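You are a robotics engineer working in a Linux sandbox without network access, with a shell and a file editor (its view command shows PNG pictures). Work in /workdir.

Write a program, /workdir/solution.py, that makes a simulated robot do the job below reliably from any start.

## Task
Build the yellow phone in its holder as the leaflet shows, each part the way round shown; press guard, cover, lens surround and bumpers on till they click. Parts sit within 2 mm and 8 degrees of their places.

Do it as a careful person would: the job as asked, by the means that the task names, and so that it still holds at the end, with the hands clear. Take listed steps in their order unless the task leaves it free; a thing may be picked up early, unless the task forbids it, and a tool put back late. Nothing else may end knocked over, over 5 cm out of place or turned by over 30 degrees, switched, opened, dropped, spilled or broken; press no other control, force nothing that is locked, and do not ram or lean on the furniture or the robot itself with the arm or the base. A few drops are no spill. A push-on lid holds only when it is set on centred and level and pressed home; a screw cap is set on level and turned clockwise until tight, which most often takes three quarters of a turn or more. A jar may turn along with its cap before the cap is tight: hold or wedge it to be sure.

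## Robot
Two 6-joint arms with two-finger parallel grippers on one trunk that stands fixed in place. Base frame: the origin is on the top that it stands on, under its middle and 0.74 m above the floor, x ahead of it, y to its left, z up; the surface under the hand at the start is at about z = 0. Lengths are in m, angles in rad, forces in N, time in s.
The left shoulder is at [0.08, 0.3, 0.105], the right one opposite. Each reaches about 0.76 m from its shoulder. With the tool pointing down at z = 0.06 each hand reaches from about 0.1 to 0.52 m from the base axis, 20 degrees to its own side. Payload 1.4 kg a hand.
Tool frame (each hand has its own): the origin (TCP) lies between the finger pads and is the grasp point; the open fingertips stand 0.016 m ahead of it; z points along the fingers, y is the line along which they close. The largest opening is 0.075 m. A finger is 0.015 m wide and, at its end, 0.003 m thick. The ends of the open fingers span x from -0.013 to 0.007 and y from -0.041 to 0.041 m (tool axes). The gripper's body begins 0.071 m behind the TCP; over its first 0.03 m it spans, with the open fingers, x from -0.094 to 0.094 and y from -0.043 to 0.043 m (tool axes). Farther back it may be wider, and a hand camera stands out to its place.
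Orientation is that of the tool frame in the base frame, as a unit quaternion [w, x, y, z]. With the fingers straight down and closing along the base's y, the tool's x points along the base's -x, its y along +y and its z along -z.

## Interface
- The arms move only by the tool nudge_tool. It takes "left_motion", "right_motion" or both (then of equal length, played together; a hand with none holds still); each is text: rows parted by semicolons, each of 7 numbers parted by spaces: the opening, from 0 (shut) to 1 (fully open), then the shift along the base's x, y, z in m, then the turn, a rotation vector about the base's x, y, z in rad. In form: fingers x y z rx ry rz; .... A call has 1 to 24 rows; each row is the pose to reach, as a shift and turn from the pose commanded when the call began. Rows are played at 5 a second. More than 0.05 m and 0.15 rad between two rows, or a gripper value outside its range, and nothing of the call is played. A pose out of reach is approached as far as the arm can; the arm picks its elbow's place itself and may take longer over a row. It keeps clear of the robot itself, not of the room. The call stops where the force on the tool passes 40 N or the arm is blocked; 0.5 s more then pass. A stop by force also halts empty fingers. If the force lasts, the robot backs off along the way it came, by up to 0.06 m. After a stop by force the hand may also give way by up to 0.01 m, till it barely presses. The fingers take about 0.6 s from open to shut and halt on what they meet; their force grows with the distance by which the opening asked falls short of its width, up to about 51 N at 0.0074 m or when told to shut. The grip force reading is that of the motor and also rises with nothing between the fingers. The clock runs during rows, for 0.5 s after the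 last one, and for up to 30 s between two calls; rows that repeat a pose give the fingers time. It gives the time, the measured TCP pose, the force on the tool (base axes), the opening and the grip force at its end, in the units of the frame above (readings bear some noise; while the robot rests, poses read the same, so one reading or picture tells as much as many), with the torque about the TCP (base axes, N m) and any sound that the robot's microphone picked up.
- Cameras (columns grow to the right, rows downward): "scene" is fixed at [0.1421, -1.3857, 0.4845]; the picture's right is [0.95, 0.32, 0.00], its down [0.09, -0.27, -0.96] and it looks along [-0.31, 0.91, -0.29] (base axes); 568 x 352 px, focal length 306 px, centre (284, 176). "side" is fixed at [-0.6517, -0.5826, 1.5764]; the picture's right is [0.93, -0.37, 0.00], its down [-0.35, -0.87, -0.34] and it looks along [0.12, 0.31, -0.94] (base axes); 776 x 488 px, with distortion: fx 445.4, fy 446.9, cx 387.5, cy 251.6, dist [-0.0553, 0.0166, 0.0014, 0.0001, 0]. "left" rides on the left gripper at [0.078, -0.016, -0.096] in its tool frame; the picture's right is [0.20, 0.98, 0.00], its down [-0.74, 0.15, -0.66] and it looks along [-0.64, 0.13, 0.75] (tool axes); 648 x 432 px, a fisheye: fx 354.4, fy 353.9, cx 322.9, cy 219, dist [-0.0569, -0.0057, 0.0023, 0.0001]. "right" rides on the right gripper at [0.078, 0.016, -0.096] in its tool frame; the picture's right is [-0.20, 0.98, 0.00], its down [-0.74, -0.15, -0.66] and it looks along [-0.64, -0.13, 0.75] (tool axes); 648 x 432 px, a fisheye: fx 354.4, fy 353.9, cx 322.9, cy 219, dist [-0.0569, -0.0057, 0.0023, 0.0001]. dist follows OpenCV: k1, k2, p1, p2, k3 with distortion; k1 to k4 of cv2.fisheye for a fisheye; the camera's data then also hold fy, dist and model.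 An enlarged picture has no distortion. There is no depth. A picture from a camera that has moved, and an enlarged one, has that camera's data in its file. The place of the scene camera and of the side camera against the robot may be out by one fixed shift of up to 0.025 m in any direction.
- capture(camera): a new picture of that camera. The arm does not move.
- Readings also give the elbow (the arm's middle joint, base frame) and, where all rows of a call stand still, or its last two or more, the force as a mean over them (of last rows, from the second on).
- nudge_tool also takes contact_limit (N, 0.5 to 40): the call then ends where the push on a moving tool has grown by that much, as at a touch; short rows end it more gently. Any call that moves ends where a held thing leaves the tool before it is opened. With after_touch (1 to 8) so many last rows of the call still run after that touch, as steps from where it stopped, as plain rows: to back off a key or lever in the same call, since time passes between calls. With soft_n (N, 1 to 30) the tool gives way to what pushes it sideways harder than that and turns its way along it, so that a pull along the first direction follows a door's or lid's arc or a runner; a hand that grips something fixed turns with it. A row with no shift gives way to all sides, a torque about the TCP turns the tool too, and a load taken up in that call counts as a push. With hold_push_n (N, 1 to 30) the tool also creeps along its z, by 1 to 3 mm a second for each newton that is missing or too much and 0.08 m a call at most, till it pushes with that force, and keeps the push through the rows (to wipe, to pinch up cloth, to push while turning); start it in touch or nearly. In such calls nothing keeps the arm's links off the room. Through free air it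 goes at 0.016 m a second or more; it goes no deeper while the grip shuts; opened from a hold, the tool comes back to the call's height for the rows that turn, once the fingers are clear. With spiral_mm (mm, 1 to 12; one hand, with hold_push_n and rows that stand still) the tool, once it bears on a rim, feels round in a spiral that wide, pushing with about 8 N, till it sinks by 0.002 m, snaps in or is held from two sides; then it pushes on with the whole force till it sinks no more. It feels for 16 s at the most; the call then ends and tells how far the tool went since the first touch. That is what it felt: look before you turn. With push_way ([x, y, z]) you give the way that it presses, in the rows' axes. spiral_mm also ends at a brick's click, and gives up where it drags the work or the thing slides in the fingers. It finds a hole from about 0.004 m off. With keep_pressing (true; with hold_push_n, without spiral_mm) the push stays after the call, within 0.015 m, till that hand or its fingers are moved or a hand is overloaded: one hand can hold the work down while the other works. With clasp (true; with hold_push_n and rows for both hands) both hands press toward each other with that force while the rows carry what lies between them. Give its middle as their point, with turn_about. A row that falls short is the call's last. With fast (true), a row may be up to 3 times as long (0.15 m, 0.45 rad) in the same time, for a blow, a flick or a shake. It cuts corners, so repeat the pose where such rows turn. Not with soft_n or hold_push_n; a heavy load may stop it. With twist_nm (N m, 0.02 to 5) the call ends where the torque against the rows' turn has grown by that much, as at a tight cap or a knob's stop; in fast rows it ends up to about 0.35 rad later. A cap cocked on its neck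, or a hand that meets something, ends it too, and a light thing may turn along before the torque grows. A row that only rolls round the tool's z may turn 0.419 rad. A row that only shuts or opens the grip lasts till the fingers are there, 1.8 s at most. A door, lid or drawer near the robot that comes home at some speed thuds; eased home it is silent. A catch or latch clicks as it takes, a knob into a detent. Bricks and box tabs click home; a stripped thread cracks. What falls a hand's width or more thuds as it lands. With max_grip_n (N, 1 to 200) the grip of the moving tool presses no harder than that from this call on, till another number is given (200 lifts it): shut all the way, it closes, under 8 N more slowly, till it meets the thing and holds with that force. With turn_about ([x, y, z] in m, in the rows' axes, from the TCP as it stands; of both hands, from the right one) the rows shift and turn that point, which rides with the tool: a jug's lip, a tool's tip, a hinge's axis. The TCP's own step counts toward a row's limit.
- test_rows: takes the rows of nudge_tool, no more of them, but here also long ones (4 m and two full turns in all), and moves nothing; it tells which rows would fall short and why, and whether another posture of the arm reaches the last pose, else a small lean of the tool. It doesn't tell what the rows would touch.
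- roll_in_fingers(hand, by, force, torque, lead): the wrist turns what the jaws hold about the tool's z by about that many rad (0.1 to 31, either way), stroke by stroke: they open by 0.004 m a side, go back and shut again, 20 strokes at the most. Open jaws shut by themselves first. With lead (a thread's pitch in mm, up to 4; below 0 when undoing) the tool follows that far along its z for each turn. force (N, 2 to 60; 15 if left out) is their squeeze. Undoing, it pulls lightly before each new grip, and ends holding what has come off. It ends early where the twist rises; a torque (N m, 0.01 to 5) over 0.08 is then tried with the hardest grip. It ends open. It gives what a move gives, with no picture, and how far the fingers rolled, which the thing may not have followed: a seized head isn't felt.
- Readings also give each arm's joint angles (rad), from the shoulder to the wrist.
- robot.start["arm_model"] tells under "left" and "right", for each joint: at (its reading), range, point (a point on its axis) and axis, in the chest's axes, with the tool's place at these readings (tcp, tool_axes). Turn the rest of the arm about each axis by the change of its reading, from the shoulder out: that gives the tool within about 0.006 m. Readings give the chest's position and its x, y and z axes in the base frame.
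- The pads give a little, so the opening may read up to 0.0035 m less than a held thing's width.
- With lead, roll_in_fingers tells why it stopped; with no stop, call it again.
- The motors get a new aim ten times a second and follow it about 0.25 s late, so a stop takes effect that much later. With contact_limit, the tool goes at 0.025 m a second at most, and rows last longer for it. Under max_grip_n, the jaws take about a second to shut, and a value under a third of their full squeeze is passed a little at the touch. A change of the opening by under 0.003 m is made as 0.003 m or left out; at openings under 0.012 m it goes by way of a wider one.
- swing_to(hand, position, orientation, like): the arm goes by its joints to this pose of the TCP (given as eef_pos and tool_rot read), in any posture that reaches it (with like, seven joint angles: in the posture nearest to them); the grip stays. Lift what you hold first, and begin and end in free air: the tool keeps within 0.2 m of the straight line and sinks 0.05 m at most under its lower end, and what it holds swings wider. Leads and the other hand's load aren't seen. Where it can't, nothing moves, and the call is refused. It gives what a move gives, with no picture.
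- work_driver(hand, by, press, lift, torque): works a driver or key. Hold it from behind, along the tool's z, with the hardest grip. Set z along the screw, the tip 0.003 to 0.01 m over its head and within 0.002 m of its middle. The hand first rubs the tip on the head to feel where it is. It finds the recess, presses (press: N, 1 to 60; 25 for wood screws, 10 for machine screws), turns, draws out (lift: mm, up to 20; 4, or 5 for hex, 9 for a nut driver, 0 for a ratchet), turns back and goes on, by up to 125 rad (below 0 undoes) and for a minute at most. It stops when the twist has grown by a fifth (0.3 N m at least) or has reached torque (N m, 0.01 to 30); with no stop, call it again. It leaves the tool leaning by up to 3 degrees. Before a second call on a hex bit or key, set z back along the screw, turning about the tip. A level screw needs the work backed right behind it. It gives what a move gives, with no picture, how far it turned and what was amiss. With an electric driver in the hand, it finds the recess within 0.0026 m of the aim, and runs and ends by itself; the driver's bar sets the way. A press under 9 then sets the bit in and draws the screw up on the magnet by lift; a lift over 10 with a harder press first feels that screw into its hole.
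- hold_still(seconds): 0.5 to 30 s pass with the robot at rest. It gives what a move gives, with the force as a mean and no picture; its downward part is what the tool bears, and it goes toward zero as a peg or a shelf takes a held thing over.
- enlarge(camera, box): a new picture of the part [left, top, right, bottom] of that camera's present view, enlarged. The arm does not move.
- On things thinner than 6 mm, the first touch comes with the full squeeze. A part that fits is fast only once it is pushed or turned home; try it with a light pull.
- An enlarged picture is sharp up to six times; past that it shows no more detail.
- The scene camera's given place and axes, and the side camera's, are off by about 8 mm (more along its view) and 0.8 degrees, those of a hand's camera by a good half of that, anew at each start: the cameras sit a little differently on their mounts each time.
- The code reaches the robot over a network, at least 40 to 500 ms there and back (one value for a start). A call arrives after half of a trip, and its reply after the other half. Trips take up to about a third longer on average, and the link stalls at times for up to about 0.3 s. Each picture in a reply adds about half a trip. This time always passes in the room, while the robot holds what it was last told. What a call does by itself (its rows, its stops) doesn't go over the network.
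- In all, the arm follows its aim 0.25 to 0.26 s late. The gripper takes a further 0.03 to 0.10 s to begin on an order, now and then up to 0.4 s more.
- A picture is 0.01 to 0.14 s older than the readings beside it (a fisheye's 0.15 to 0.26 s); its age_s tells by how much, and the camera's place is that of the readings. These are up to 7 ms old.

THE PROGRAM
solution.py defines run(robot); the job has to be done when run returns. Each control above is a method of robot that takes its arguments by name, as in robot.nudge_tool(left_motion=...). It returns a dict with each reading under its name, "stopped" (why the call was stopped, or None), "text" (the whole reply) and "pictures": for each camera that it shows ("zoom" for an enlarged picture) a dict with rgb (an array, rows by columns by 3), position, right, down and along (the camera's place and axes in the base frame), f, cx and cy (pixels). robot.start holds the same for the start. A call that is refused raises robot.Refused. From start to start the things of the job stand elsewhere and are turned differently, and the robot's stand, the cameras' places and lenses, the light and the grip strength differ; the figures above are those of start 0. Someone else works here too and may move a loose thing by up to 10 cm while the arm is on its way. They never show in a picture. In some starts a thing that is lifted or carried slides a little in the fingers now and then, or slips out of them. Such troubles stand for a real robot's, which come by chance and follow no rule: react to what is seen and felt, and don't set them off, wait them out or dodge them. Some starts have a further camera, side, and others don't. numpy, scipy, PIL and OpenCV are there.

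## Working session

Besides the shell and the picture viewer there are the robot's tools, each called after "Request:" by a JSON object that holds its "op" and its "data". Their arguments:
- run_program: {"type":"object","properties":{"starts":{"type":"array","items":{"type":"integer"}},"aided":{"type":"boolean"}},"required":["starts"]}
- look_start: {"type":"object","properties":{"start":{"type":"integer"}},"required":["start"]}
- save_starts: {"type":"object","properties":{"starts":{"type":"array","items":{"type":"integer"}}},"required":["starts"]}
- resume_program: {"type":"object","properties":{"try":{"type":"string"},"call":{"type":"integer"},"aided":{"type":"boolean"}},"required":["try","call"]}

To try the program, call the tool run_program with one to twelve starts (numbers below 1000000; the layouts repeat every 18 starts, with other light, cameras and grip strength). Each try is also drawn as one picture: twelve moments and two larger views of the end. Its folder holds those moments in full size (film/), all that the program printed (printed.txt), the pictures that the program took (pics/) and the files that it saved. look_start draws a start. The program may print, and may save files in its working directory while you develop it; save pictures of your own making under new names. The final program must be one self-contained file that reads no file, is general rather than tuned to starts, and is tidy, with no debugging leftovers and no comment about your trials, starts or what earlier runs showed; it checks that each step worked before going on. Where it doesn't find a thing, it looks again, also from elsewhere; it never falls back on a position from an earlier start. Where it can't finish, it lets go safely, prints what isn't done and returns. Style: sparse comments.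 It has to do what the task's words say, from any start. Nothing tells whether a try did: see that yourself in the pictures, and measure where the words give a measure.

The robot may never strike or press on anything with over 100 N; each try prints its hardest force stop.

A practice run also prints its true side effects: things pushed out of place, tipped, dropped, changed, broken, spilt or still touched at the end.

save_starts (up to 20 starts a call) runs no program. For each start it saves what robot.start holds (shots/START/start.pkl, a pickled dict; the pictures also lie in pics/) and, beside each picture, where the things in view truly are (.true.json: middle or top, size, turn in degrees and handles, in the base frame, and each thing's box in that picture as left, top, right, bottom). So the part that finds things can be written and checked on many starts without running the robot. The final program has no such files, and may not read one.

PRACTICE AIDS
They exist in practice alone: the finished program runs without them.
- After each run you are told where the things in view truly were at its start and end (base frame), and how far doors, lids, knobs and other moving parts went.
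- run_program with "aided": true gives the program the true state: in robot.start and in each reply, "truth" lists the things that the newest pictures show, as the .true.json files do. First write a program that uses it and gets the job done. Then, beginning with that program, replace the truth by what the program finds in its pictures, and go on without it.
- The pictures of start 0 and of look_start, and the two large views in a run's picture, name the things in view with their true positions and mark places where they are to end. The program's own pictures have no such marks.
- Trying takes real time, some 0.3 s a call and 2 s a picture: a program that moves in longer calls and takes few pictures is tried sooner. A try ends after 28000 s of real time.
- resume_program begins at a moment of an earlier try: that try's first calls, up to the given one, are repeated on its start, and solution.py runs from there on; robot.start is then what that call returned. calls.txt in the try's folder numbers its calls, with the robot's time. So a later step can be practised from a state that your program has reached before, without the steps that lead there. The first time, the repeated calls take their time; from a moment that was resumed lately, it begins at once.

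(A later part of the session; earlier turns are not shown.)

```bash
cd /workdir; cat src/i_sight.py
```

```text
# Per colour: log brightness against the mat's, log red / green, log blue / green; then their spreads.
TINTS = np.array([
    (-0.05, -0.72, 0.34, 0.35, 0.07, 0.05), (-0.85, -0.06, 0.05, 0.22, 0.07, 0.08), (-0.45, -0.07, 0.05, 0.2, 0.05, 0.05),
    (0.27, -0.05, 0.02, 0.25, 0.05, 0.045), (0.12, 0.04, -0.12, 0.35, 0.035, 0.035), (0.0, -0.03, 0.01, 0.17, 0.05, 0.045),
    (0.47, -0.02, -0.01, 0.18, 0.04, 0.04), (-0.28, 0.82, -0.03, 0.22, 0.15, 0.12), (-0.1, 0.52, -0.95, 0.25, 0.09, 0.24),
    (-0.2, 0.36, -0.68, 0.25, 0.08, 0.2), (-0.12, 0.19, -0.8, 0.25, 0.06, 0.16), (-0.52, -0.92, -0.42, 0.25, 0.17, 0.1),
    (-0.43, -0.48, 0.64, 0.25, 0.1, 0.1)])
BLUE_MAT = 0
ALL_COLOURS = range(len(TINTS))


def tint_density(tint, colour, side):
    """The log density of a colour; side faces are darker, and bluer above the mat."""
    mean, spread = TINTS[colour, :3], np.diag(TINTS[colour, 3:] ** 2)
    if side:
        bounce = np.array([-0.06, -0.19, 0.14])
        mean, spread = mean + bounce - 0.42 * X, 1.3 * spread + np.outer(bounce, bounce)
    root = np.linalg.cholesky(inv(spread)).T
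    far = cv2.transform(tint, np.c_[root, -root @ mean])
    return np.float32(np.log(np.linalg.det(root))) - 4.5 * np.log1p(cv2.transform(far * far, np.ones((1, 3)) / 6))


def measure_tint(view, balance):
    """Brightness and colour of each pixel, freed from the light; the mat in view updates the balance."""
    rgb = view.smooth(0.7)
    small = rgb[4::8, 4::8]
    r, g, b = np.moveaxis(small, -1, 0) + 1
    mat = (g > 1.6 * r) & (b > 1.12 * g) & (b < 1.7 * g) & (g > 40) & (b < 250)
    if mat.sum() > 300:
        balance.append(np.median(small[mat] / g[mat, None], 0))
    gains = ((0.455, 1, 1.43) / np.median(balance, 0)).astype(np.float32)
    r, g, b = np.moveaxis(small * gains, -1, 0) + 1
    table = (abs(r / g - 1.04) < 0.05) & (abs(b / g - 0.88) < 0.05)
    weight = (mat | table).astype(np.float32) + 1e-6
    light = np.log(g / np.where(table, 1.19, 1)).astype(np.float32)
    overall = (light * weight).sum() / weight.sum()
    near = [cv2.GaussianBlur(a, (0, 0), 7) for a in (weight * (light - overall), weight)]
    light = cv2.resize(overall + near[0] / (near[1] + 0.05), rgb.shape[1::-1])
    logs = np.log(rgb * gains * (120 / np.exp(light))[..., None] + 8) - np.float32(np.log(128))
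    return np.minimum(cv2.transform(logs, np.array([[1 / 3] * 3, [1, -1, 0], [0, -1, 1]])), np.float32([0.6, 9, 9]))


def fit_part(view, kind, T, doubt, reaches, others=(), prior=None):
    def edges(T):
        points, tangents, outward, rim, _ = kind.shape.visible_edges(T, view.eye, others)
        return points, tangents, outward, np.where(rim, 1, 0.5), lambda inner, _, outer: norm(
            (inner - outer) * np.sqrt(200 / (inner + outer + 20).mean(-1, keepdims=True)))

    return Fit(view, edges, T, doubt, reaches, prior)


def attitudes(kind, leaning):
    """The orientations to try for a part."""
    if leaning:
        k = np.arange(120) + 0.5
        tips = np.arccos(1 - k / 60)[:, None] * np.c_[np.cos(2.4 * k), np.sin(2.4 * k), 0 * k]
        spins = np.arange(0, 360 / (kind.symmetry or 360), 15) * DEG
        return (turn(tips)[:, None] @ turn(Z * spins[:, None])).reshape(-1, 3, 3)
    sides = [(0 * X, kind.symmetry or 360), (np.pi * X, kind.symmetry or 360)]
    if kind.chunky:
        sides += [(np.pi / 2 * axis, 1) for axis in (X, Y)[:1 + (kind.symmetry == 2)]]
    step = 10 if kind.radius < 20 else 5
    return np.array([turn(Z * yaw * DEG) @ turn(tip) for tip, n in sides for yaw in np.arange(0, 360 / n, step)])


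class Sight:
    """Looks for parts in a view, against what is known to be there already."""

    def __init__(self, view, arm, bench, without=()):
        self.view, self.arm, self.bench, self.without = view, arm, bench, without
        self.relief = bench.relief(*without)
        self.hand = arm.hand_solids(view.T @ inv(arm.mount(arm.errors)))
        self.known = np.zeros(view.rgb.shape[:2], np.uint16)
        for points, colours, alone in bench.scenery(without):
            self.mark(points, colours, alone)
        for points in arm.hand_hulls(view.T @ inv(arm.mount(arm.errors))):
            self.mark(points, ALL_COLOURS)
        tint = measure_tint(view, arm.balance)
        self.density = np.empty((2, len(TINTS), *self.known.shape), np.float16)
        for side, colour in np.ndindex(self.density.shape[:2]):
            self.density[side, colour] = tint_density(tint, colour, side)
        # Metal may glint, the table does not.
        self.density[:, TABLE] -= 30 * np.maximum(tint[..., 0] - 0.42, 0)
        self.density[0, SILVER] = np.maximum(self.density[0, SILVER], self.density[0, [PALE, WHITE]].max(0) - 1)
        self.weigh()

    def mark(self, points, colours, alone=False):
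        """Notes the colours that a known thing brings into the picture."""
        points = points[unit(points - self.view.eye) @ self.view.T[:3, 2] > 0.1]
        if len(points) > 2:
            mask = np.zeros(self.known.shape, np.uint8)
            cv2.fillConvexPoly(mask, cv2.convexHull(self.view.project(points).astype(np.int32)), 1)
            mask = (mask if alone else cv2.dilate(mask, np.ones((7, 7), np.uint8))) > 0
            self.known[mask] = sum(1 << c for c in set(colours)) | self.known[mask] * (not alone)

    def weigh(self):
        ground = np.maximum(self.density[0, [BLUE_MAT, TABLE]].astype(np.float32).max(0), 0.5)
        for c in ALL_COLOURS:
            ground = np.where(self.known & (1 << c), np.maximum(ground, self.density[:, c].astype(np.float32).max(0)), ground)
        self.evidence = np.empty_like(self.density)
        for side, colour in np.ndindex(self.density.shape[:2]):
            self.evidence[side, colour] = np.clip((self.density[side, colour] - ground) / 3, -1, 1)
        self.evidence[:, :, self.known == sum(1 << c for c in ALL_COLOURS)] = 0
        # Metal that does not face up mirrors whatever is near.
        self.evidence[1, [SILVER, GOLD]] = np.maximum(self.evidence[0, [SILVER, GOLD]], -0.15)
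        self.evidence[..., [0, -1], :] = self.evidence[..., [0, -1]] = 0

    def agree(self, colours, up, uv, table=None):
        """The evidence for colours at pixels."""
        h, w = self.known.shape
        u, v = np.clip(uv[..., 0] + 0.5, 0, w - 1).astype(int), np.clip(uv[..., 1] + 0.5, 0, h - 1).astype(int)
        return (self.evidence if table is None else table).ravel()[(((up < 0.8) * len(TINTS) + colours) * h + v) * w + u]

    def clues(self, kind, middle, size):
        """Points whose surroundings show the colours of a part."""
        axes = [np.arange(-s / 2, s / 2, 1.5) for s in size]
        points = np.stack(np.meshgrid(*axes, [0], indexing='ij'), -1)[:, :, 0] + (*middle[:2], MAT_TOP + 4)
        best = self.evidence[:, kind.colours].astype(np.float32).max((0, 1))
        found = np.maximum(sample(cv2.blur(best, (3, 3)), self.view.project(points)), 0) * self.view.sees(points)
        mean = cv2.GaussianBlur(found.astype(np.float32), (0, 0), kind.radius / 3.3)
        peak = (mean == cv2.dilate(mean, np.ones((int(kind.radius) // 2 * 2 + 1,) * 2))) & (mean > 0.12)
        alone = mean - cv2.GaussianBlur(mean, (0, 0), kind.radius / 1.2)
        peak &= (alone > 0.05) & self.bench.open_to_view(points)
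        return points[peak][np.argsort(-alone[peak])]

    def rests(self, kind, point, R):
        """The poses on the ray through a point in which a part, turned by R, rests on something."""
        under = -((kind.hull - kind.middle) @ R[2]).min()
        levels = np.arange(32, -1, -0.25)
        ray = (point - self.view.eye) / (point - self.view.eye)[2]
        ground = self.relief.at(point + ray * (levels + under - point[2])[:, None])
        levels = set(ground[abs(ground - levels) < 0.2])
        if MAT_TOP in levels and not kind.chunky and R[2, 2] > 0.99:
            levels.add(STAND)
        if np.float32(PARTITION) in levels:
            levels.add(FLOOR)
        return [pose(point + ray * (z + under - point[2]) - R @ kind.middle, R) for z in levels]

    def colour_scores(self, kind, faces, R, point, steps, offsets=0):
        """How much of the picture a part explains, for each step from the point and each orientation."""
        normals = faces[:, 3:6] @ np.swapaxes(R, 1, 2)
        weight = faces[:, 6] * np.maximum(normals @ unit(self.view.eye - point), 0)
        shown = np.argsort(-weight, 1)[:, :len(faces) * 6 // 10]
        uv = self.view.project((faces[shown, :3] - kind.middle) @ np.swapaxes(R, 1, 2) + point + offsets)
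        weight, up = np.take_along_axis(weight, shown, 1), np.take_along_axis(normals[..., 2], shown, 1)
        shifts = self.view.project(point + steps) - self.view.project(point)
        return np.array([(weight * self.agree(faces[shown, 7].astype(int), up, uv + s)).sum(1) for s in shifts])

    def lattice(self, n, spread):
        return np.stack(np.mgrid[-n:n + 1, -n:n + 1], -1).reshape(-1, 2) * spread / n @ self.view.T[:3, :2].T

    def guesses(self, kind, point, spread, R, axes, most):
        """The distinct poses near a point that fit the colours best, refined by turns about the axes."""
        steps = self.lattice(4 if len(R) < 400 else 3, spread)
        scores = self.colour_scores(kind, kind.sparse, R, point, steps)
        least = max(0.6 * scores.max(), 0.03 * np.prod(kind.size[:2]))
        while scores.max() > least and (most := most - 1) >= 0:
            k, m = np.unravel_index(scores.argmax(), scores.shape)
            scores[:, (R * R[m]).sum((1, 2)) > 2.6] = 0
            middle, best = point + steps[k], R[m]
            for size in (1, 0.6, 0.35):
                turns = turn(np.vstack([0 * Z, axes, -axes]) * size * 9 * DEG / max(kind.radius / 15, 1)) @ best
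                fine = self.lattice(1, size * spread / 6)
                near = self.colour_scores(kind, kind.shape.faces, turns, middle, fine)
                k, m = np.unravel_index(near.argmax(), near.shape)
                middle, best = middle + fine[k], turns[m]
            yield middle, best

    def judge(self, kind, T, doubt, reaches, prior=None):
        """A part fitted to the edges, with how much of the picture it explains and how well."""
        others = self.hand + self.bench.solids(T[:3, 3], 25 + kind.radius, *self.without)
        fit = fit_part(self.view, kind, T, doubt, reaches, others, prior)
        part = Part(kind, fit.T)
        part.covariance = fit.covariance
        points, area, colours, up = kind.shape.visible_faces(fit.T, self.view.eye, others)
        uv = self.view.project(points)
        area = area * self.view.inside(uv)
        colour = area @ self.agree(colours, up, uv)
        part.share, part.support = colour / (area.sum() + 0.2 * np.prod(kind.size[:2])), fit.support
        own = np.max([self.agree(c, up, uv, self.density) for c in kind.colours], 0)
        misplaced = (area * (up > 0.8)) @ np.minimum(own - self.agree(colours, up, uv, self.density), 2)
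        part.worth = colour - 0.8 * misplaced + 2.5 * fit.count * kind.step * (2 * fit.support - 0.6)
        if not part.flat and np.ptp(self.relief.at(apply(fit.T, 1.2 * kind.hull))) < 1:
            part.worth -= 0.6 * abs(part.worth)  # Nothing is known there that it could lean on.
        if part.middle[0] > MAT.at[0] + MAT.half[0] + 5 and part.bottom > MAT_TOP:
            part.worth = part.support = 0  # Only a drawing in the leaflet.
        return part

    def facing(self, part):
        return unit(self.view.eye - part.middle) @ part.T[:3, 2]

    def closed_end_shows(self, bumper):
        """The closed end of a bumper is of one even colour; the other has the hole."""
        T = self.laid(BUMPER, bumper.T if self.facing(bumper) > 0 else BUMPER.twins(bumper.T)[0]).T
        angles = np.arange(0, 360, 15)[:, None] * DEG
        rings = np.hstack([np.cos(angles), np.sin(angles), 0 * angles]) * np.array([1, 1.9, 2.8])[:, None, None]
        red = sample(self.view.smooth(0.7), self.view.project(apply(T, rings + BUMPER.size[2] * Z)))[..., 0]
        trace('  even %.2f facing %.2f' % (np.percentile(red, 12) / np.percentile(red, 85), self.facing(bumper)))  #DBG
        return np.percentile(red, 12) > 0.76 * np.percentile(red, 85)

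    def laid(self, kind, T):
        doubt = doubt_in(pose(), (1.5, 1.5, 0.2), (0.2, 0.2, 5))
        return self.judge(kind, T, doubt, kind.step * np.array([2, 1.2, 0.7, 0.4]))

    def lying(self, kind, point, spread, most=3):
        """The best fits of a part that lies flat near a point."""
        return [self.laid(kind, T) for middle, R in self.guesses(kind, point, spread, attitudes(kind, False), Z[None], most)
                for T in self.rests(kind, middle, R)]

    def follow(self, part, spread, doubt, axis=Z):
        """A part found again near its pose; it may have turned a little about the axis."""
        kind = part.kind
        turns = turn(axis * np.arange(-2, 3)[:, None] * 8 * DEG / max(kind.radius / 15, 1)) @ part.T[:3, :3]
        starts = [part.T] + [pose(middle - R @ kind.middle, R)
                             for middle, R in self.guesses(kind, part.middle, spread, turns, axis[None], 1)]
        reaches = kind.step * np.array([2, 1.2, 0.7, 0.4])
        return by_worth(self.judge(kind, T, doubt, reaches, part.T) for T in starts)[0]

    def propped(self, kind, T):
        """A free fit, moved along the line of sight till the part touches what is under it."""
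        T = self.judge(kind, T, doubt_in(pose(), (2, 2, 2), (10, 10, 10)), kind.step * np.array([2.5, 1.6, 1])).T
        ray = unit(apply(T, kind.middle) - self.view.eye)
        poses = shifted(T, np.arange(-25, 25, 0.25)[:, None] * ray)
        T = poses[np.argmax(self.relief.lift(poses, kind.shape.faces[:, :3]) > 0.4)]
        return self.judge(kind, T, doubt_in(pose(), (1, 1, 0.3), (5, 5, 5)), (1, 0.7, 0.4))

    def tipped(self, kind, middle, R):
        """The middles and orientations in which a part rests on uneven ground, on the same line of sight."""
        under = kind.shape.faces[kind.shape.faces[:, 3:6] @ R[2] < 0.5, :3] - kind.middle
        ray = (middle - self.view.eye) / (middle - self.view.eye)[2]
        rests = []
        for height in (30, 14):
            point, best = middle + ray * (height - middle[2]), R
            for size in (10, 7, 3, 1):
                turns = turn(np.mgrid[-3:4, -3:4, :1].reshape(3, -1).T * size * DEG) @ best
                lifts = self.relief.lift(pose(point, turns), under)
                point, best = point + ray * lifts.min(), turns[lifts.argmin()]
            rests.append((point, best))
        return rests[:1 + (norm(rests[0][0] - rests[1][0]) > 2)]

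    def tumbled(self, kind, point, spread, most):
        """Fits of a part that has come to lie askew on other things near a point."""
        found = []
        for start in self.guesses(kind, point, spread, attitudes(kind, False), Z[None], most):
            for middle, R in self.tipped(kind, *start):
                turns = turn(Z * np.arange(-2, 3)[:, None] * 8 * DEG / max(kind.radius / 25, 1)) @ R
                middle, R = next(self.guesses(kind, middle, spread / 2, turns, np.eye(3), 1), (middle, R))
                found.append(self.propped(kind, pose(middle - R @ kind.middle, R)))
        return found

    def outlines(self, kind, most):
        """Middles and orientations at which edges in the picture trace all four sides of a part's top, on the phone."""
        colours, points, seen = self.view.from_above(Z * RIM, (110, 180), kind.step)
        logs = np.log(colours + 20)
        # Squared, a slope from dark to light counts the same as one from light to dark.
        edge = ((cv2.Sobel(logs, -1, 0, 1) + 1j * cv2.Sobel(logs, -1, 1, 0)) ** 2).sum(-1)
        edge *= seen / (abs(edge) + 0.3)
        half, reach = np.r_[kind.body.half, kind.body.z[1] / 2], int(kind.radius / kind.step) + 4
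        R = attitudes(kind, False)
        R = R[R[:, 2, 2] > -0.5]
        scores = np.ones((len(R), *seen.shape), np.float32)
        for score, axes in zip(scores, R):
            u, v = (axes * half / kind.step)[:2, abs(axes[2]) < 0.5].T
            for out, along in ((u, v), (-u, v), (v, u), (-v, u)):
                side = np.zeros((2 * reach + 1,) * 2, np.float32)
                cv2.line(side, *(np.int32(reach + 0.5 + out + end * along)[::-1] for end in (-0.9, 0.9)), 1)
                met = cv2.GaussianBlur(np.float32((edge / (unit(out) @ (1, 1j)) ** 2).real), (0, 0), 0.8)
                score *= np.maximum(cv2.filter2D(met, -1, side / side.sum()), 0.05)
        best = scores.max(0)
        peaks = np.flatnonzero((best == cv2.dilate(best, np.ones((7, 7)))) & (best > 1e-3))
        for cell in peaks[np.argsort(-best.flat[peaks])][:most]:
            axes = R[scores.reshape(len(R), -1)[:, cell].argmax()]
            yield points.reshape(-1, 3)[cell] - abs(axes[2]) @ half * Z, axes

    def traced(self, kind, near):
        """Fits of a part that lies on the phone, where its colours may not stand out."""
        found = []
        for middle, R in self.outlines(kind, 8) if norm(near[:2]) < 120 else []:
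            found += [self.laid(kind, T) for T in self.rests(kind, middle, R)]
            found += [self.propped(kind, pose(middle - R @ kind.middle, R)) for middle, R in self.tipped(kind, middle, R)]
        return found

    def leaning(self, kind, point, most):
        """Fits of a part that stands on the table near a point and leans on the mat's edge."""
        edge = max(MAT.planes()[:-2], key=lambda plane: plane @ np.r_[point, 1])
        out, away = edge[:3], edge @ np.r_[point, 1]
        if not (kind.chunky and -15 < away < 25):
            return []
        R = attitudes(kind, True)
        body = (kind.shape.edges[::2, :3] - kind.middle) @ np.swapaxes(R, 1, 2)
        across, low = body @ out, body[..., 2].min(1, keepdims=True)
        offsets = -np.where(body[..., 2] < low + MAT_TOP, across, 0).min(1, keepdims=True) * out - (low + MAT_TOP) * Z
        stable = np.where(body[..., 2] < low + 1, across, -9).max(1) > 1
        R, offsets = R[stable], offsets[stable]
        start = np.r_[(point - away * out)[:2], MAT_TOP]
        steps = np.arange(-12, 12.1, 1.2)[:, None] * np.cross(Z, out)
        scores = self.colour_scores(kind, kind.sparse, R, start, steps, offsets[:, None])
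        starts = pose(start + steps[scores.argmax(0)] + offsets - R @ kind.middle, R)[np.argsort(-scores.max(0))]
        doubt = doubt_in(pose(), (1.5, 1.5, 0.5), (8, 8, 8))
        return by_worth(self.judge(kind, T, doubt, kind.step * np.array([3, 2, 1.2, 0.7, 0.4]))
                        for T in starts[:most * (scores.max() > 0.04 * np.prod(kind.size[:2]))])

    def with_twins(self, parts):
        parts = by_worth(parts)
        return by_worth(parts + [self.laid(part.kind, T) for part in parts[:2] for T in part.kind.twins(part.T)])

    def examine(self, kinds, last):
        """Fits of these kinds of part where one was last, best first; leaning ones too if none lies clearly flat."""
        point, spread = last.middle, 4 + last.kind.radius / 8
        found = [self.laid(last.kind, place) for place in last.kind.places if norm(place[:3, 3] - point) < 20]
        found = self.with_twins(found + [part for kind in kinds for part in self.lying(kind, point, spread, 5)])
        if not found or found[0].support < 0.8:
            found += [part for part in sift(self, [last.kind], point, (100, 100)) if part.sure]
            found = by_worth(found)
        if not found or found[0].support < 0.8:
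            starts = [(part.kind, part.T) for part in found[:2]] + [
                (last.kind, shifted(last.T, step)) for step in self.lattice(1, 3)] + [
                (kind, pose(middle - R @ kind.middle, R)) for kind in kinds if kind.chunky
                for middle, R in self.guesses(kind, point, spread, attitudes(kind, True), np.eye(3), 10)]
            found += [self.propped(*start) for start in starts]
            found += [part for kind in kinds for part in self.leaning(kind, point, 40)[:3]]
            found += self.tumbled(last.kind, point, spread, 6) + self.traced(last.kind, point)
        return [part for part in self.with_twins(found) if not part.among(self.bench.parts)]


def agreed(sights, parts):
    """The fits that all the sights together bear out best, each as the last sight shows it."""
    for part in parts:
        doubt = doubt_in(pose(), (1.5, 1.5, 0.2), (0.2, 0.2, 4)) if part.flat else doubt_in(pose(), (1.5, 1.5, 0.7), [4] * 3)
        fits = [part]
        for sight in sights:
            fits.append(sight.judge(part.kind, fits[-1].T, doubt, part.kind.step * np.array([3, 2, 1.2, 0.7, 0.4])))
            if not part.flat:
                doubt = fits[-1].covariance + doubt_in(pose(), (0.7, 0.7, 0.5), [1] * 3)
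        fits[-1].worth = np.mean([fit.worth for fit in fits[1:]])
        fits[-1].support = np.mean([fit.support for fit in fits[1:]])
        fits[-1].share = max(fit.share for fit in fits[1:])
        yield fits[-1]


def plain(part, sights):
    """Whether the sights leave no doubt how the part lies."""
    usual = part.T[2, 2] > 0.5 or len(sights) > 1
    return part.flat and part.sure and part.support > (0.65 if usual else 0.8) and (
        part.kind is not BUMPER or max(abs(sight.facing(part)) for sight in sights) > 0.35)


def by_worth(parts):
    """The parts, best first; one that lies in an unusual way has to be clearly better."""
    def odds(part):
        if part.kind.radius > 25 and part.T[2, 2] < 0:
            return 0.5
        return 0.85 if not part.flat else 1 if part.T[2, 2] > 0.9 else 0.93
    return sorted(parts, key=lambda part: -min(part.worth * odds(part), part.worth))


def find_leaflet(views):
    """The pose of the leaflet's foot, where the paper begins behind the mat, or None."""
    steps, count = 0, 0
    for view in views:
        colours, points, seen = view.from_above((225, 0, LEAFLET_FOOT), (110, 640), 1.0)
        light = np.log(colours[..., 0] + 10)
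        seen = seen[4:] & seen[:-4] & (norm(points[4:] - view.eye) < 400)
        steps += np.clip(light[4:] - light[:-4], -0.1, 0.3) * (colours[:-4, :, 2] < 1.15 * colours[:-4, :, 0]) * seen
        count += seen
    steps = (steps - 0.1 * count) / np.maximum(count, 1)
    best = 20, None
    for slope in np.arange(-0.1, 0.1, 0.004):
        rows = np.arange(len(steps))[:, None] + (slope * points[0, :, 1]).round().astype(int)
        sums = np.take_along_axis(steps, np.clip(rows, 0, len(steps) - 1), 0).cumsum(1)
        score = sums[:, 420:] - sums[:, :-420]
        score[np.argmax(score.max(1) > 0.6 * score.max()) + 3:] = 0
        i, j = np.unravel_index(score.argmax(), score.shape)
        if score[i, j] > best[0]:
            foot = pose((points[i + 2, 0, 0], 0, 0), turn(-Z * slope))
            best = score[i, j], foot @ pose(Y * points[0, j + 210, 1])
    return best[1]


def sift(sight, kinds, middle, size, leaning=False):
    """All fits of these kinds of part that a view suggests."""
    found = []
    for kind in kinds:
        for point in sight.clues(kind, middle, size)[:6 if kind.radius < 15 else 2]:
            found += sight.lying(kind, point, 3 + kind.radius / 4)
            if leaning:
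                found += sight.leaning(kind, point, 20)[:1] + sight.tumbled(kind, point, 3 + kind.radius / 4, 4)
    return [part for part in found if part.share > 0.1 and part.support > 0.25]
```

```bash
cd /workdir; cat src/g_parts.py src/h_bench.py
```

```text
DARK, SLATE, SILVER, TABLE, PALE, WHITE, RED, ORANGE, AMBER, GOLD, GREEN, NAVY = range(1, 13)
COVER_TOP = LEDGE + 3
STUDS = [(23.6 * i, 60 * j) for j in (1, -1) for i in (1, -1)]


class Kind:
    """A kind of part. Its own axes are those it has in the phone, from the middle of its underside.

    The mouth is the height over its place at which it meets what takes it. One that clicks is
    pressed with up to so many newtons.
    """

    def __init__(self, name, places, symmetry, blocks, mouth=PARTITION - FLOOR, push=0, walls=None):
        self.name, self.symmetry, self.mouth, self.push, self.clicks = name, symmetry, mouth, push, push > 0
        self.places = [pose(p) for p in places]
        self.body = blocks[0]
        self.size = np.r_[2 * self.body.half, max(b.z[1] for b in blocks)]
        self.radius = norm(self.body.half)
        self.middle = Z * self.size[2] / 2
        self.chunky = self.size[2] > 0.3 * self.size[:2].min()
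        self.step = np.clip(self.radius / 16, 0.6, 1.5)
        self.shape = Shape(blocks, self.step, np.clip(self.radius / 7, 1.1, 2.6), walls)
        self.sparse = Shape(blocks, 9, self.radius / 4.5, walls).faces
        self.colours = sorted({b.colour for b in blocks if b.colour})
        self.hull = np.vstack([b.hull() for b in blocks])

    def alike(self, T):
        """The poses in which the part looks as it does at T."""
        n = self.symmetry or 12
        return T @ pose(R=turn(Z * np.arange(n)[:, None] * 2 * np.pi / n))

    def twins(self, T):
        """Other poses in which the part has much the same outline as at T."""
        axes = (X, Y, Z) if self.symmetry == 1 else (X,)
        pivots = [self.middle] + [self.body.z[1] / 2 * Z] * (not self.chunky)
        return [T @ pose(pivot, turn(np.pi * axis)) @ pose(-pivot) for pivot in pivots for axis in axes]


def disc(diameter, z, colour, **more):
    return Block((diameter, diameter), z, colour, corner=diameter / 2, **more)


LOGIC = Kind('logic board', [(0, 34.43, FLOOR)], 1, [
    Block((54.6, 25), (0, 1.2), GREEN, corner=1),
    Block((22, 23), (1.2, 3), SILVER, at=(15.2, 0)), Block((6, 22.8), (1.2, 3), DARK, at=(-22, 0)),
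    Block((12.6, 12.6), (1.2, 3), DARK, at=(-4.8, 5)), Block((8, 8), (1.2, 3), DARK, at=(-8, -7.5))])
BLUE = Kind('blue camera', [(-8.75, 56.95, FLOOR)], 4, [
    Block((12, 12), (0, 6.05), NAVY, bevel=0.3), disc(8.4, (6.05, 7.8), DARK, bevel=0.2)])
LARGE = Kind('large camera', [(7.27, 56.95, FLOOR)], 4, [
    Block((15, 15), (0, 5.8), SILVER, bevel=0.3), disc(11.1, (5.8, 7.5), DARK, bevel=0.2)])
EARPIECE = Kind('earpiece', [(-22.21, 56.95, FLOOR)], 2, [
    Block((10, 15), (0, 5.55), RED, bevel=0.3), Block((5.1, 10.1), (5.55, 5.55), DARK, corner=2.55)])
SELFIE = Kind('selfie camera', [(22.27, 56.95, FLOOR)], 4, [
    Block((10, 10), (0, 5.65), AMBER, bevel=0.3), Block((7.5, 7.5), (5.65, 6.1), GOLD)])
PORT = Kind('port board', [(0, -53.59, FLOOR)], 1, [
    Block((16, 21), (0, 1.05), GREEN, corner=1), Block((12, 4), (1.05, 3), DARK, at=(0, 6.5)),
    Block((8.7, 7.2), (1.05, 4.05), SILVER, at=(0, -6.2), corner=1.2, bevel=0.8)])
SPEAKER = Kind('loudspeaker', [(18.88, -53.59, FLOOR)], 2, [
    Block((16.4, 21), (0, 7.1), DARK, bevel=0.4), Block((10.1, 14.1), (7.1, 7.1), PALE, corner=2)])
MOTOR = Kind('vibration motor', [(-19.01, -53.59, FLOOR)], 2, [
    Block((9, 16), (0, 5.35), SILVER, bevel=0.4), Block((8.8, 5.1), (5.35, 5.35), WHITE)])
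GUARD = Kind('guard', [(0, 34.43, PARTITION)], 2, [Block((55, 28.1), (0, 3.5), WHITE, corner=1.6)] + [
    Block((2.35, 16), (3.5, 3.5), None, at=(x, 0), corner=1.17) for x in (-15, -5, 5, 15)], 1.5, 26)
BATTERY = Kind('battery', [(0, -10.55, FLOOR)], 1, [
    Block((54.6, 60), (0, 7.6), DARK, bevel=0.3), Block((54, 6.7), (7.6, 7.6), ORANGE, at=(0, 26.35))])
COVER = Kind('cover', [(0, 0, LEDGE)], 1, [
    Block((59.4, 133.9), (0, 3), SLATE, corner=5.3), Block((28, 13), (3, 5), DARK, at=(0, 56.95), corner=3)] + [
    disc(4.9, (3, 5), SILVER, at=at, bevel=0.4) for at in STUDS] + [
    Block((38, 2), (3, 3), None, at=(0, y)) for y in (-40, -32)], RIM - LEDGE, 32)
SURROUND = Kind('lens surround', [(0, 56.95, COVER_TOP)], 2, [
    Block((33.9, 18.8), (0, 3.45), SILVER, corner=5.3),
    Block((28.9, 13.8), (0, 3.45), None, corner=3.3, hollow=True)], 2, 28, [
    box(-13, 13, 6.9, 9.4, 0, 3.45), box(-13, 13, -9.4, -6.9, 0, 3.45),
    box(14.45, 16.95, -5.5, 5.5, 0, 3.45), box(-16.95, -14.45, -5.5, 5.5, 0, 3.45)])
BUMPER = Kind('bumper', [(*at, COVER_TOP) for at in STUDS], 0, [
    disc(10.45, (0, 4.95), ORANGE), disc(8.2, (4.95, 6), ORANGE, bevel=0.3)], 2, 20)
# In the leaflet's order.
KINDS = [LOGIC, BLUE, LARGE, EARPIECE, SELFIE, PORT, SPEAKER, MOTOR, GUARD, BATTERY, COVER, SURROUND, BUMPER]


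class Part:
    def __init__(self, kind, T):
        self.kind, self.T, self.seated = kind, T, False
        self.worth = self.share = self.support = 0.0
        self.covariance = None

    @property
    def middle(self):
        return apply(self.T, self.kind.middle)

    @property
    def solids(self):
        return placed(self.kind.shape.solids, self.T)

    @property
    def sure(self):
        return self.seated or self.support > 0.5 and self.worth > 20 * self.kind.radius

    @property
    def flat(self):
        return abs(self.T[2, :3]).max() > 0.9997 or (self.kind is BUMPER and abs(self.T[2, 2]) < 0.025)

    @property
    def bottom(self):
        return apply(self.T, self.kind.hull)[:, 2].min()

    def overlaps(self, other):
        """Whether two found parts claim the same room."""
        return any((abs(apply(inv(p.T), q.middle) - p.kind.middle) < p.kind.middle + p.kind.size * (0.5, 0.5, 0) + 4).all()
                   for p, q in ((self, other), (other, self)))

    def among(self, parts):
        return any(other.kind is self.kind and self.overlaps(other) for other in parts)


class Relief:
    """The height of everything that is in the hands' way, on a fine grid."""

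    CORNER, CELL = np.array([-400, -520]), 0.5

    def __init__(self, z=None):
        self.z = np.zeros((1800, 2080), np.float32) if z is None else z.copy()

    def paint(self, points, height, cut=False):
        cells = (points[:, :2] - self.CORNER) / self.CELL - 0.5
        low = np.clip(cells.min(0).astype(int) - 1, 0, None)
        area = self.z[low[0]:int(cells[:, 0].max()) + 2, low[1]:int(cells[:, 1].max()) + 2]
        if area.size:
            mask = np.zeros(area.shape, np.uint8)
            cv2.fillConvexPoly(mask, cv2.convexHull((16 * (cells - low)[:, ::-1]).astype(np.int32)), 1, shift=4)
            area[mask > 0] = height if cut else np.maximum(area[mask > 0], height)

    def add(self, part):
        for block in part.kind.shape.blocks:
            if block.z[1] > block.z[0] and not block.hollow:
                points = apply(part.T, block.hull())
                self.paint(points, points[:, 2].max())

    def at(self, points):
        cells = ((points[..., :2] - self.CORNER) / self.CELL).astype(int)
        return self.z[np.clip(cells[..., 0], 0, len(self.z) - 1), np.clip(cells[..., 1], 0, self.z.shape[1] - 1)]

    def lift(self, poses, points, floor=0.0):
        """How far the points, carried by each pose, have to rise to be clear."""
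        points = points @ np.swapaxes(poses[..., :3, :3], -1, -2) + poses[..., None, :3, 3]
        return (np.maximum(self.at(points), floor) - points[..., 2]).max(-1)


class Bench:
    """What is known of the work place."""

    def __init__(self):
        self.parts, self.stands, self.leaflet, self.robot = [], [], None, None
        self.fixed = Relief()
        self.fixed.paint(MAT.hull(), MAT_TOP)
        for block in HOLDER + [OUTER]:
            self.fixed.paint(block.hull(), block.z[1])
        self.fixed.paint(INNER.hull(), LEDGE, cut=True)
        self.fixed.paint(BAY.hull(), PARTITION, cut=True)
        for kind in (LOGIC, BATTERY):
            self.fixed.paint(apply(kind.places[0], kind.hull * 0.95), FLOOR, cut=True)

    def add_robot(self, left, right):
        """Notes the robot's base frame, from the places of its shoulders."""
        across = unit(left - right)
        self.robot = pose((left + right) / 2, np.c_[np.cross(across, Z), across, Z]) @ pose(-60 * X)

    def open_to_view(self, points):
        """Which points lie on the part of the table that is in front of the robot."""
        local = apply(inv(self.robot), points)
        return (local[..., 0] > 55) & (body_distance(local) > -8) & (abs(points[..., 1]) < 420)

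    def add_leaflet(self, foot):
        """The leaflet leans back from its foot, away from the robot."""
        self.leaflet = apply(foot, [(LEAFLET_LEAN * max(z - LEAFLET_FOOT, 0), y, z)
                                    for z in np.linspace(0, 265, 40) for y in (-214, 214)])
        for depth in np.arange(0, 190, 1.0):
            self.fixed.paint(apply(foot, [(x, y, 0) for x in (depth - 0.5, 200) for y in (-216, 216)]),
                             LEAFLET_FOOT + 1.04 * depth / LEAFLET_LEAN + 1)

    def lacks(self, kind):
        return sum(part.kind is kind for part in self.parts) < len(kind.places)

    def add(self, part):
        self.parts.append(part)
        raised = not part.kind.chunky and part.T[2, 2] > 0.999 and abs(part.T[2, 3] - STAND) < 1
        if raised and self.fixed.at(part.middle) <= MAT_TOP and not any(
                norm(bar.mean(0) - part.middle) < 0.7 * part.kind.radius for bar in self.stands):
            self.add_stand(part)

    def add_stand(self, part):
        """A flat part that lies raised has two bars under it, which stay."""
        size = part.kind.size[:2]
        long = size == size.max()
        for end in (0.29, -0.29):
            bar = Block(np.where(long, 5, size + (8 if part.kind is SURROUND else -5)), (MAT_TOP - STAND, 0), None,
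                        at=long * size * end)
            self.stands.append(apply(part.T, bar.hull()))
            self.fixed.paint(self.stands[-1], STAND)

    def relief(self, *without):
        relief = Relief(self.fixed.z)
        for part in self.parts:
            if part not in without:
                relief.add(part)
        return relief

    def solids(self, near, reach, *without):
        """What may hide things round a point."""
        solids = [s for part in self.parts if part not in without
                  and norm(part.middle[:2] - near[:2]) < reach + part.kind.radius for s in part.solids]
        if OUTER.covers(near[None])[0] and near[2] < COVER_TOP:
            solids += WALLS
        return solids + [MAT.planes()] * int(near[2] < MAT_TOP - 1)

    def scenery(self, without):
        """Known things as corner points, their colours, and whether they hide all that came before."""
        greys = [DARK, SLATE, SILVER, PALE, WHITE]
        if self.leaflet is not None:
            yield self.leaflet[4:], ALL_COLOURS, False
            yield self.leaflet[:6], greys, False
        for points in self.stands + [block.hull() for block in HOLDER]:
            yield points, greys[2:], False
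        yield OUTER.hull(), greys + [ORANGE, AMBER, GOLD], False
        yield BAY.hull()[:4], greys, True
        for kind in (LOGIC, BATTERY):
            yield apply(kind.places[0], kind.body.hull()[:4] * 0.8), greys[2:], True
        for part in sorted(self.parts, key=lambda part: part.middle[2]):
            if part not in without:
                yield apply(part.T, part.kind.hull), part.kind.colours + [SILVER] * (part.kind is BATTERY), False
                if part.kind is COVER and part.T[2, 2] > 0:
                    yield apply(part.T, COVER.body.hull() * (0.96, 0.98, 1)), [SLATE, DARK], True
                    for stud in COVER.shape.blocks[2:6]:
                        yield apply(part.T, stud.hull()), [SILVER, PALE], False
```

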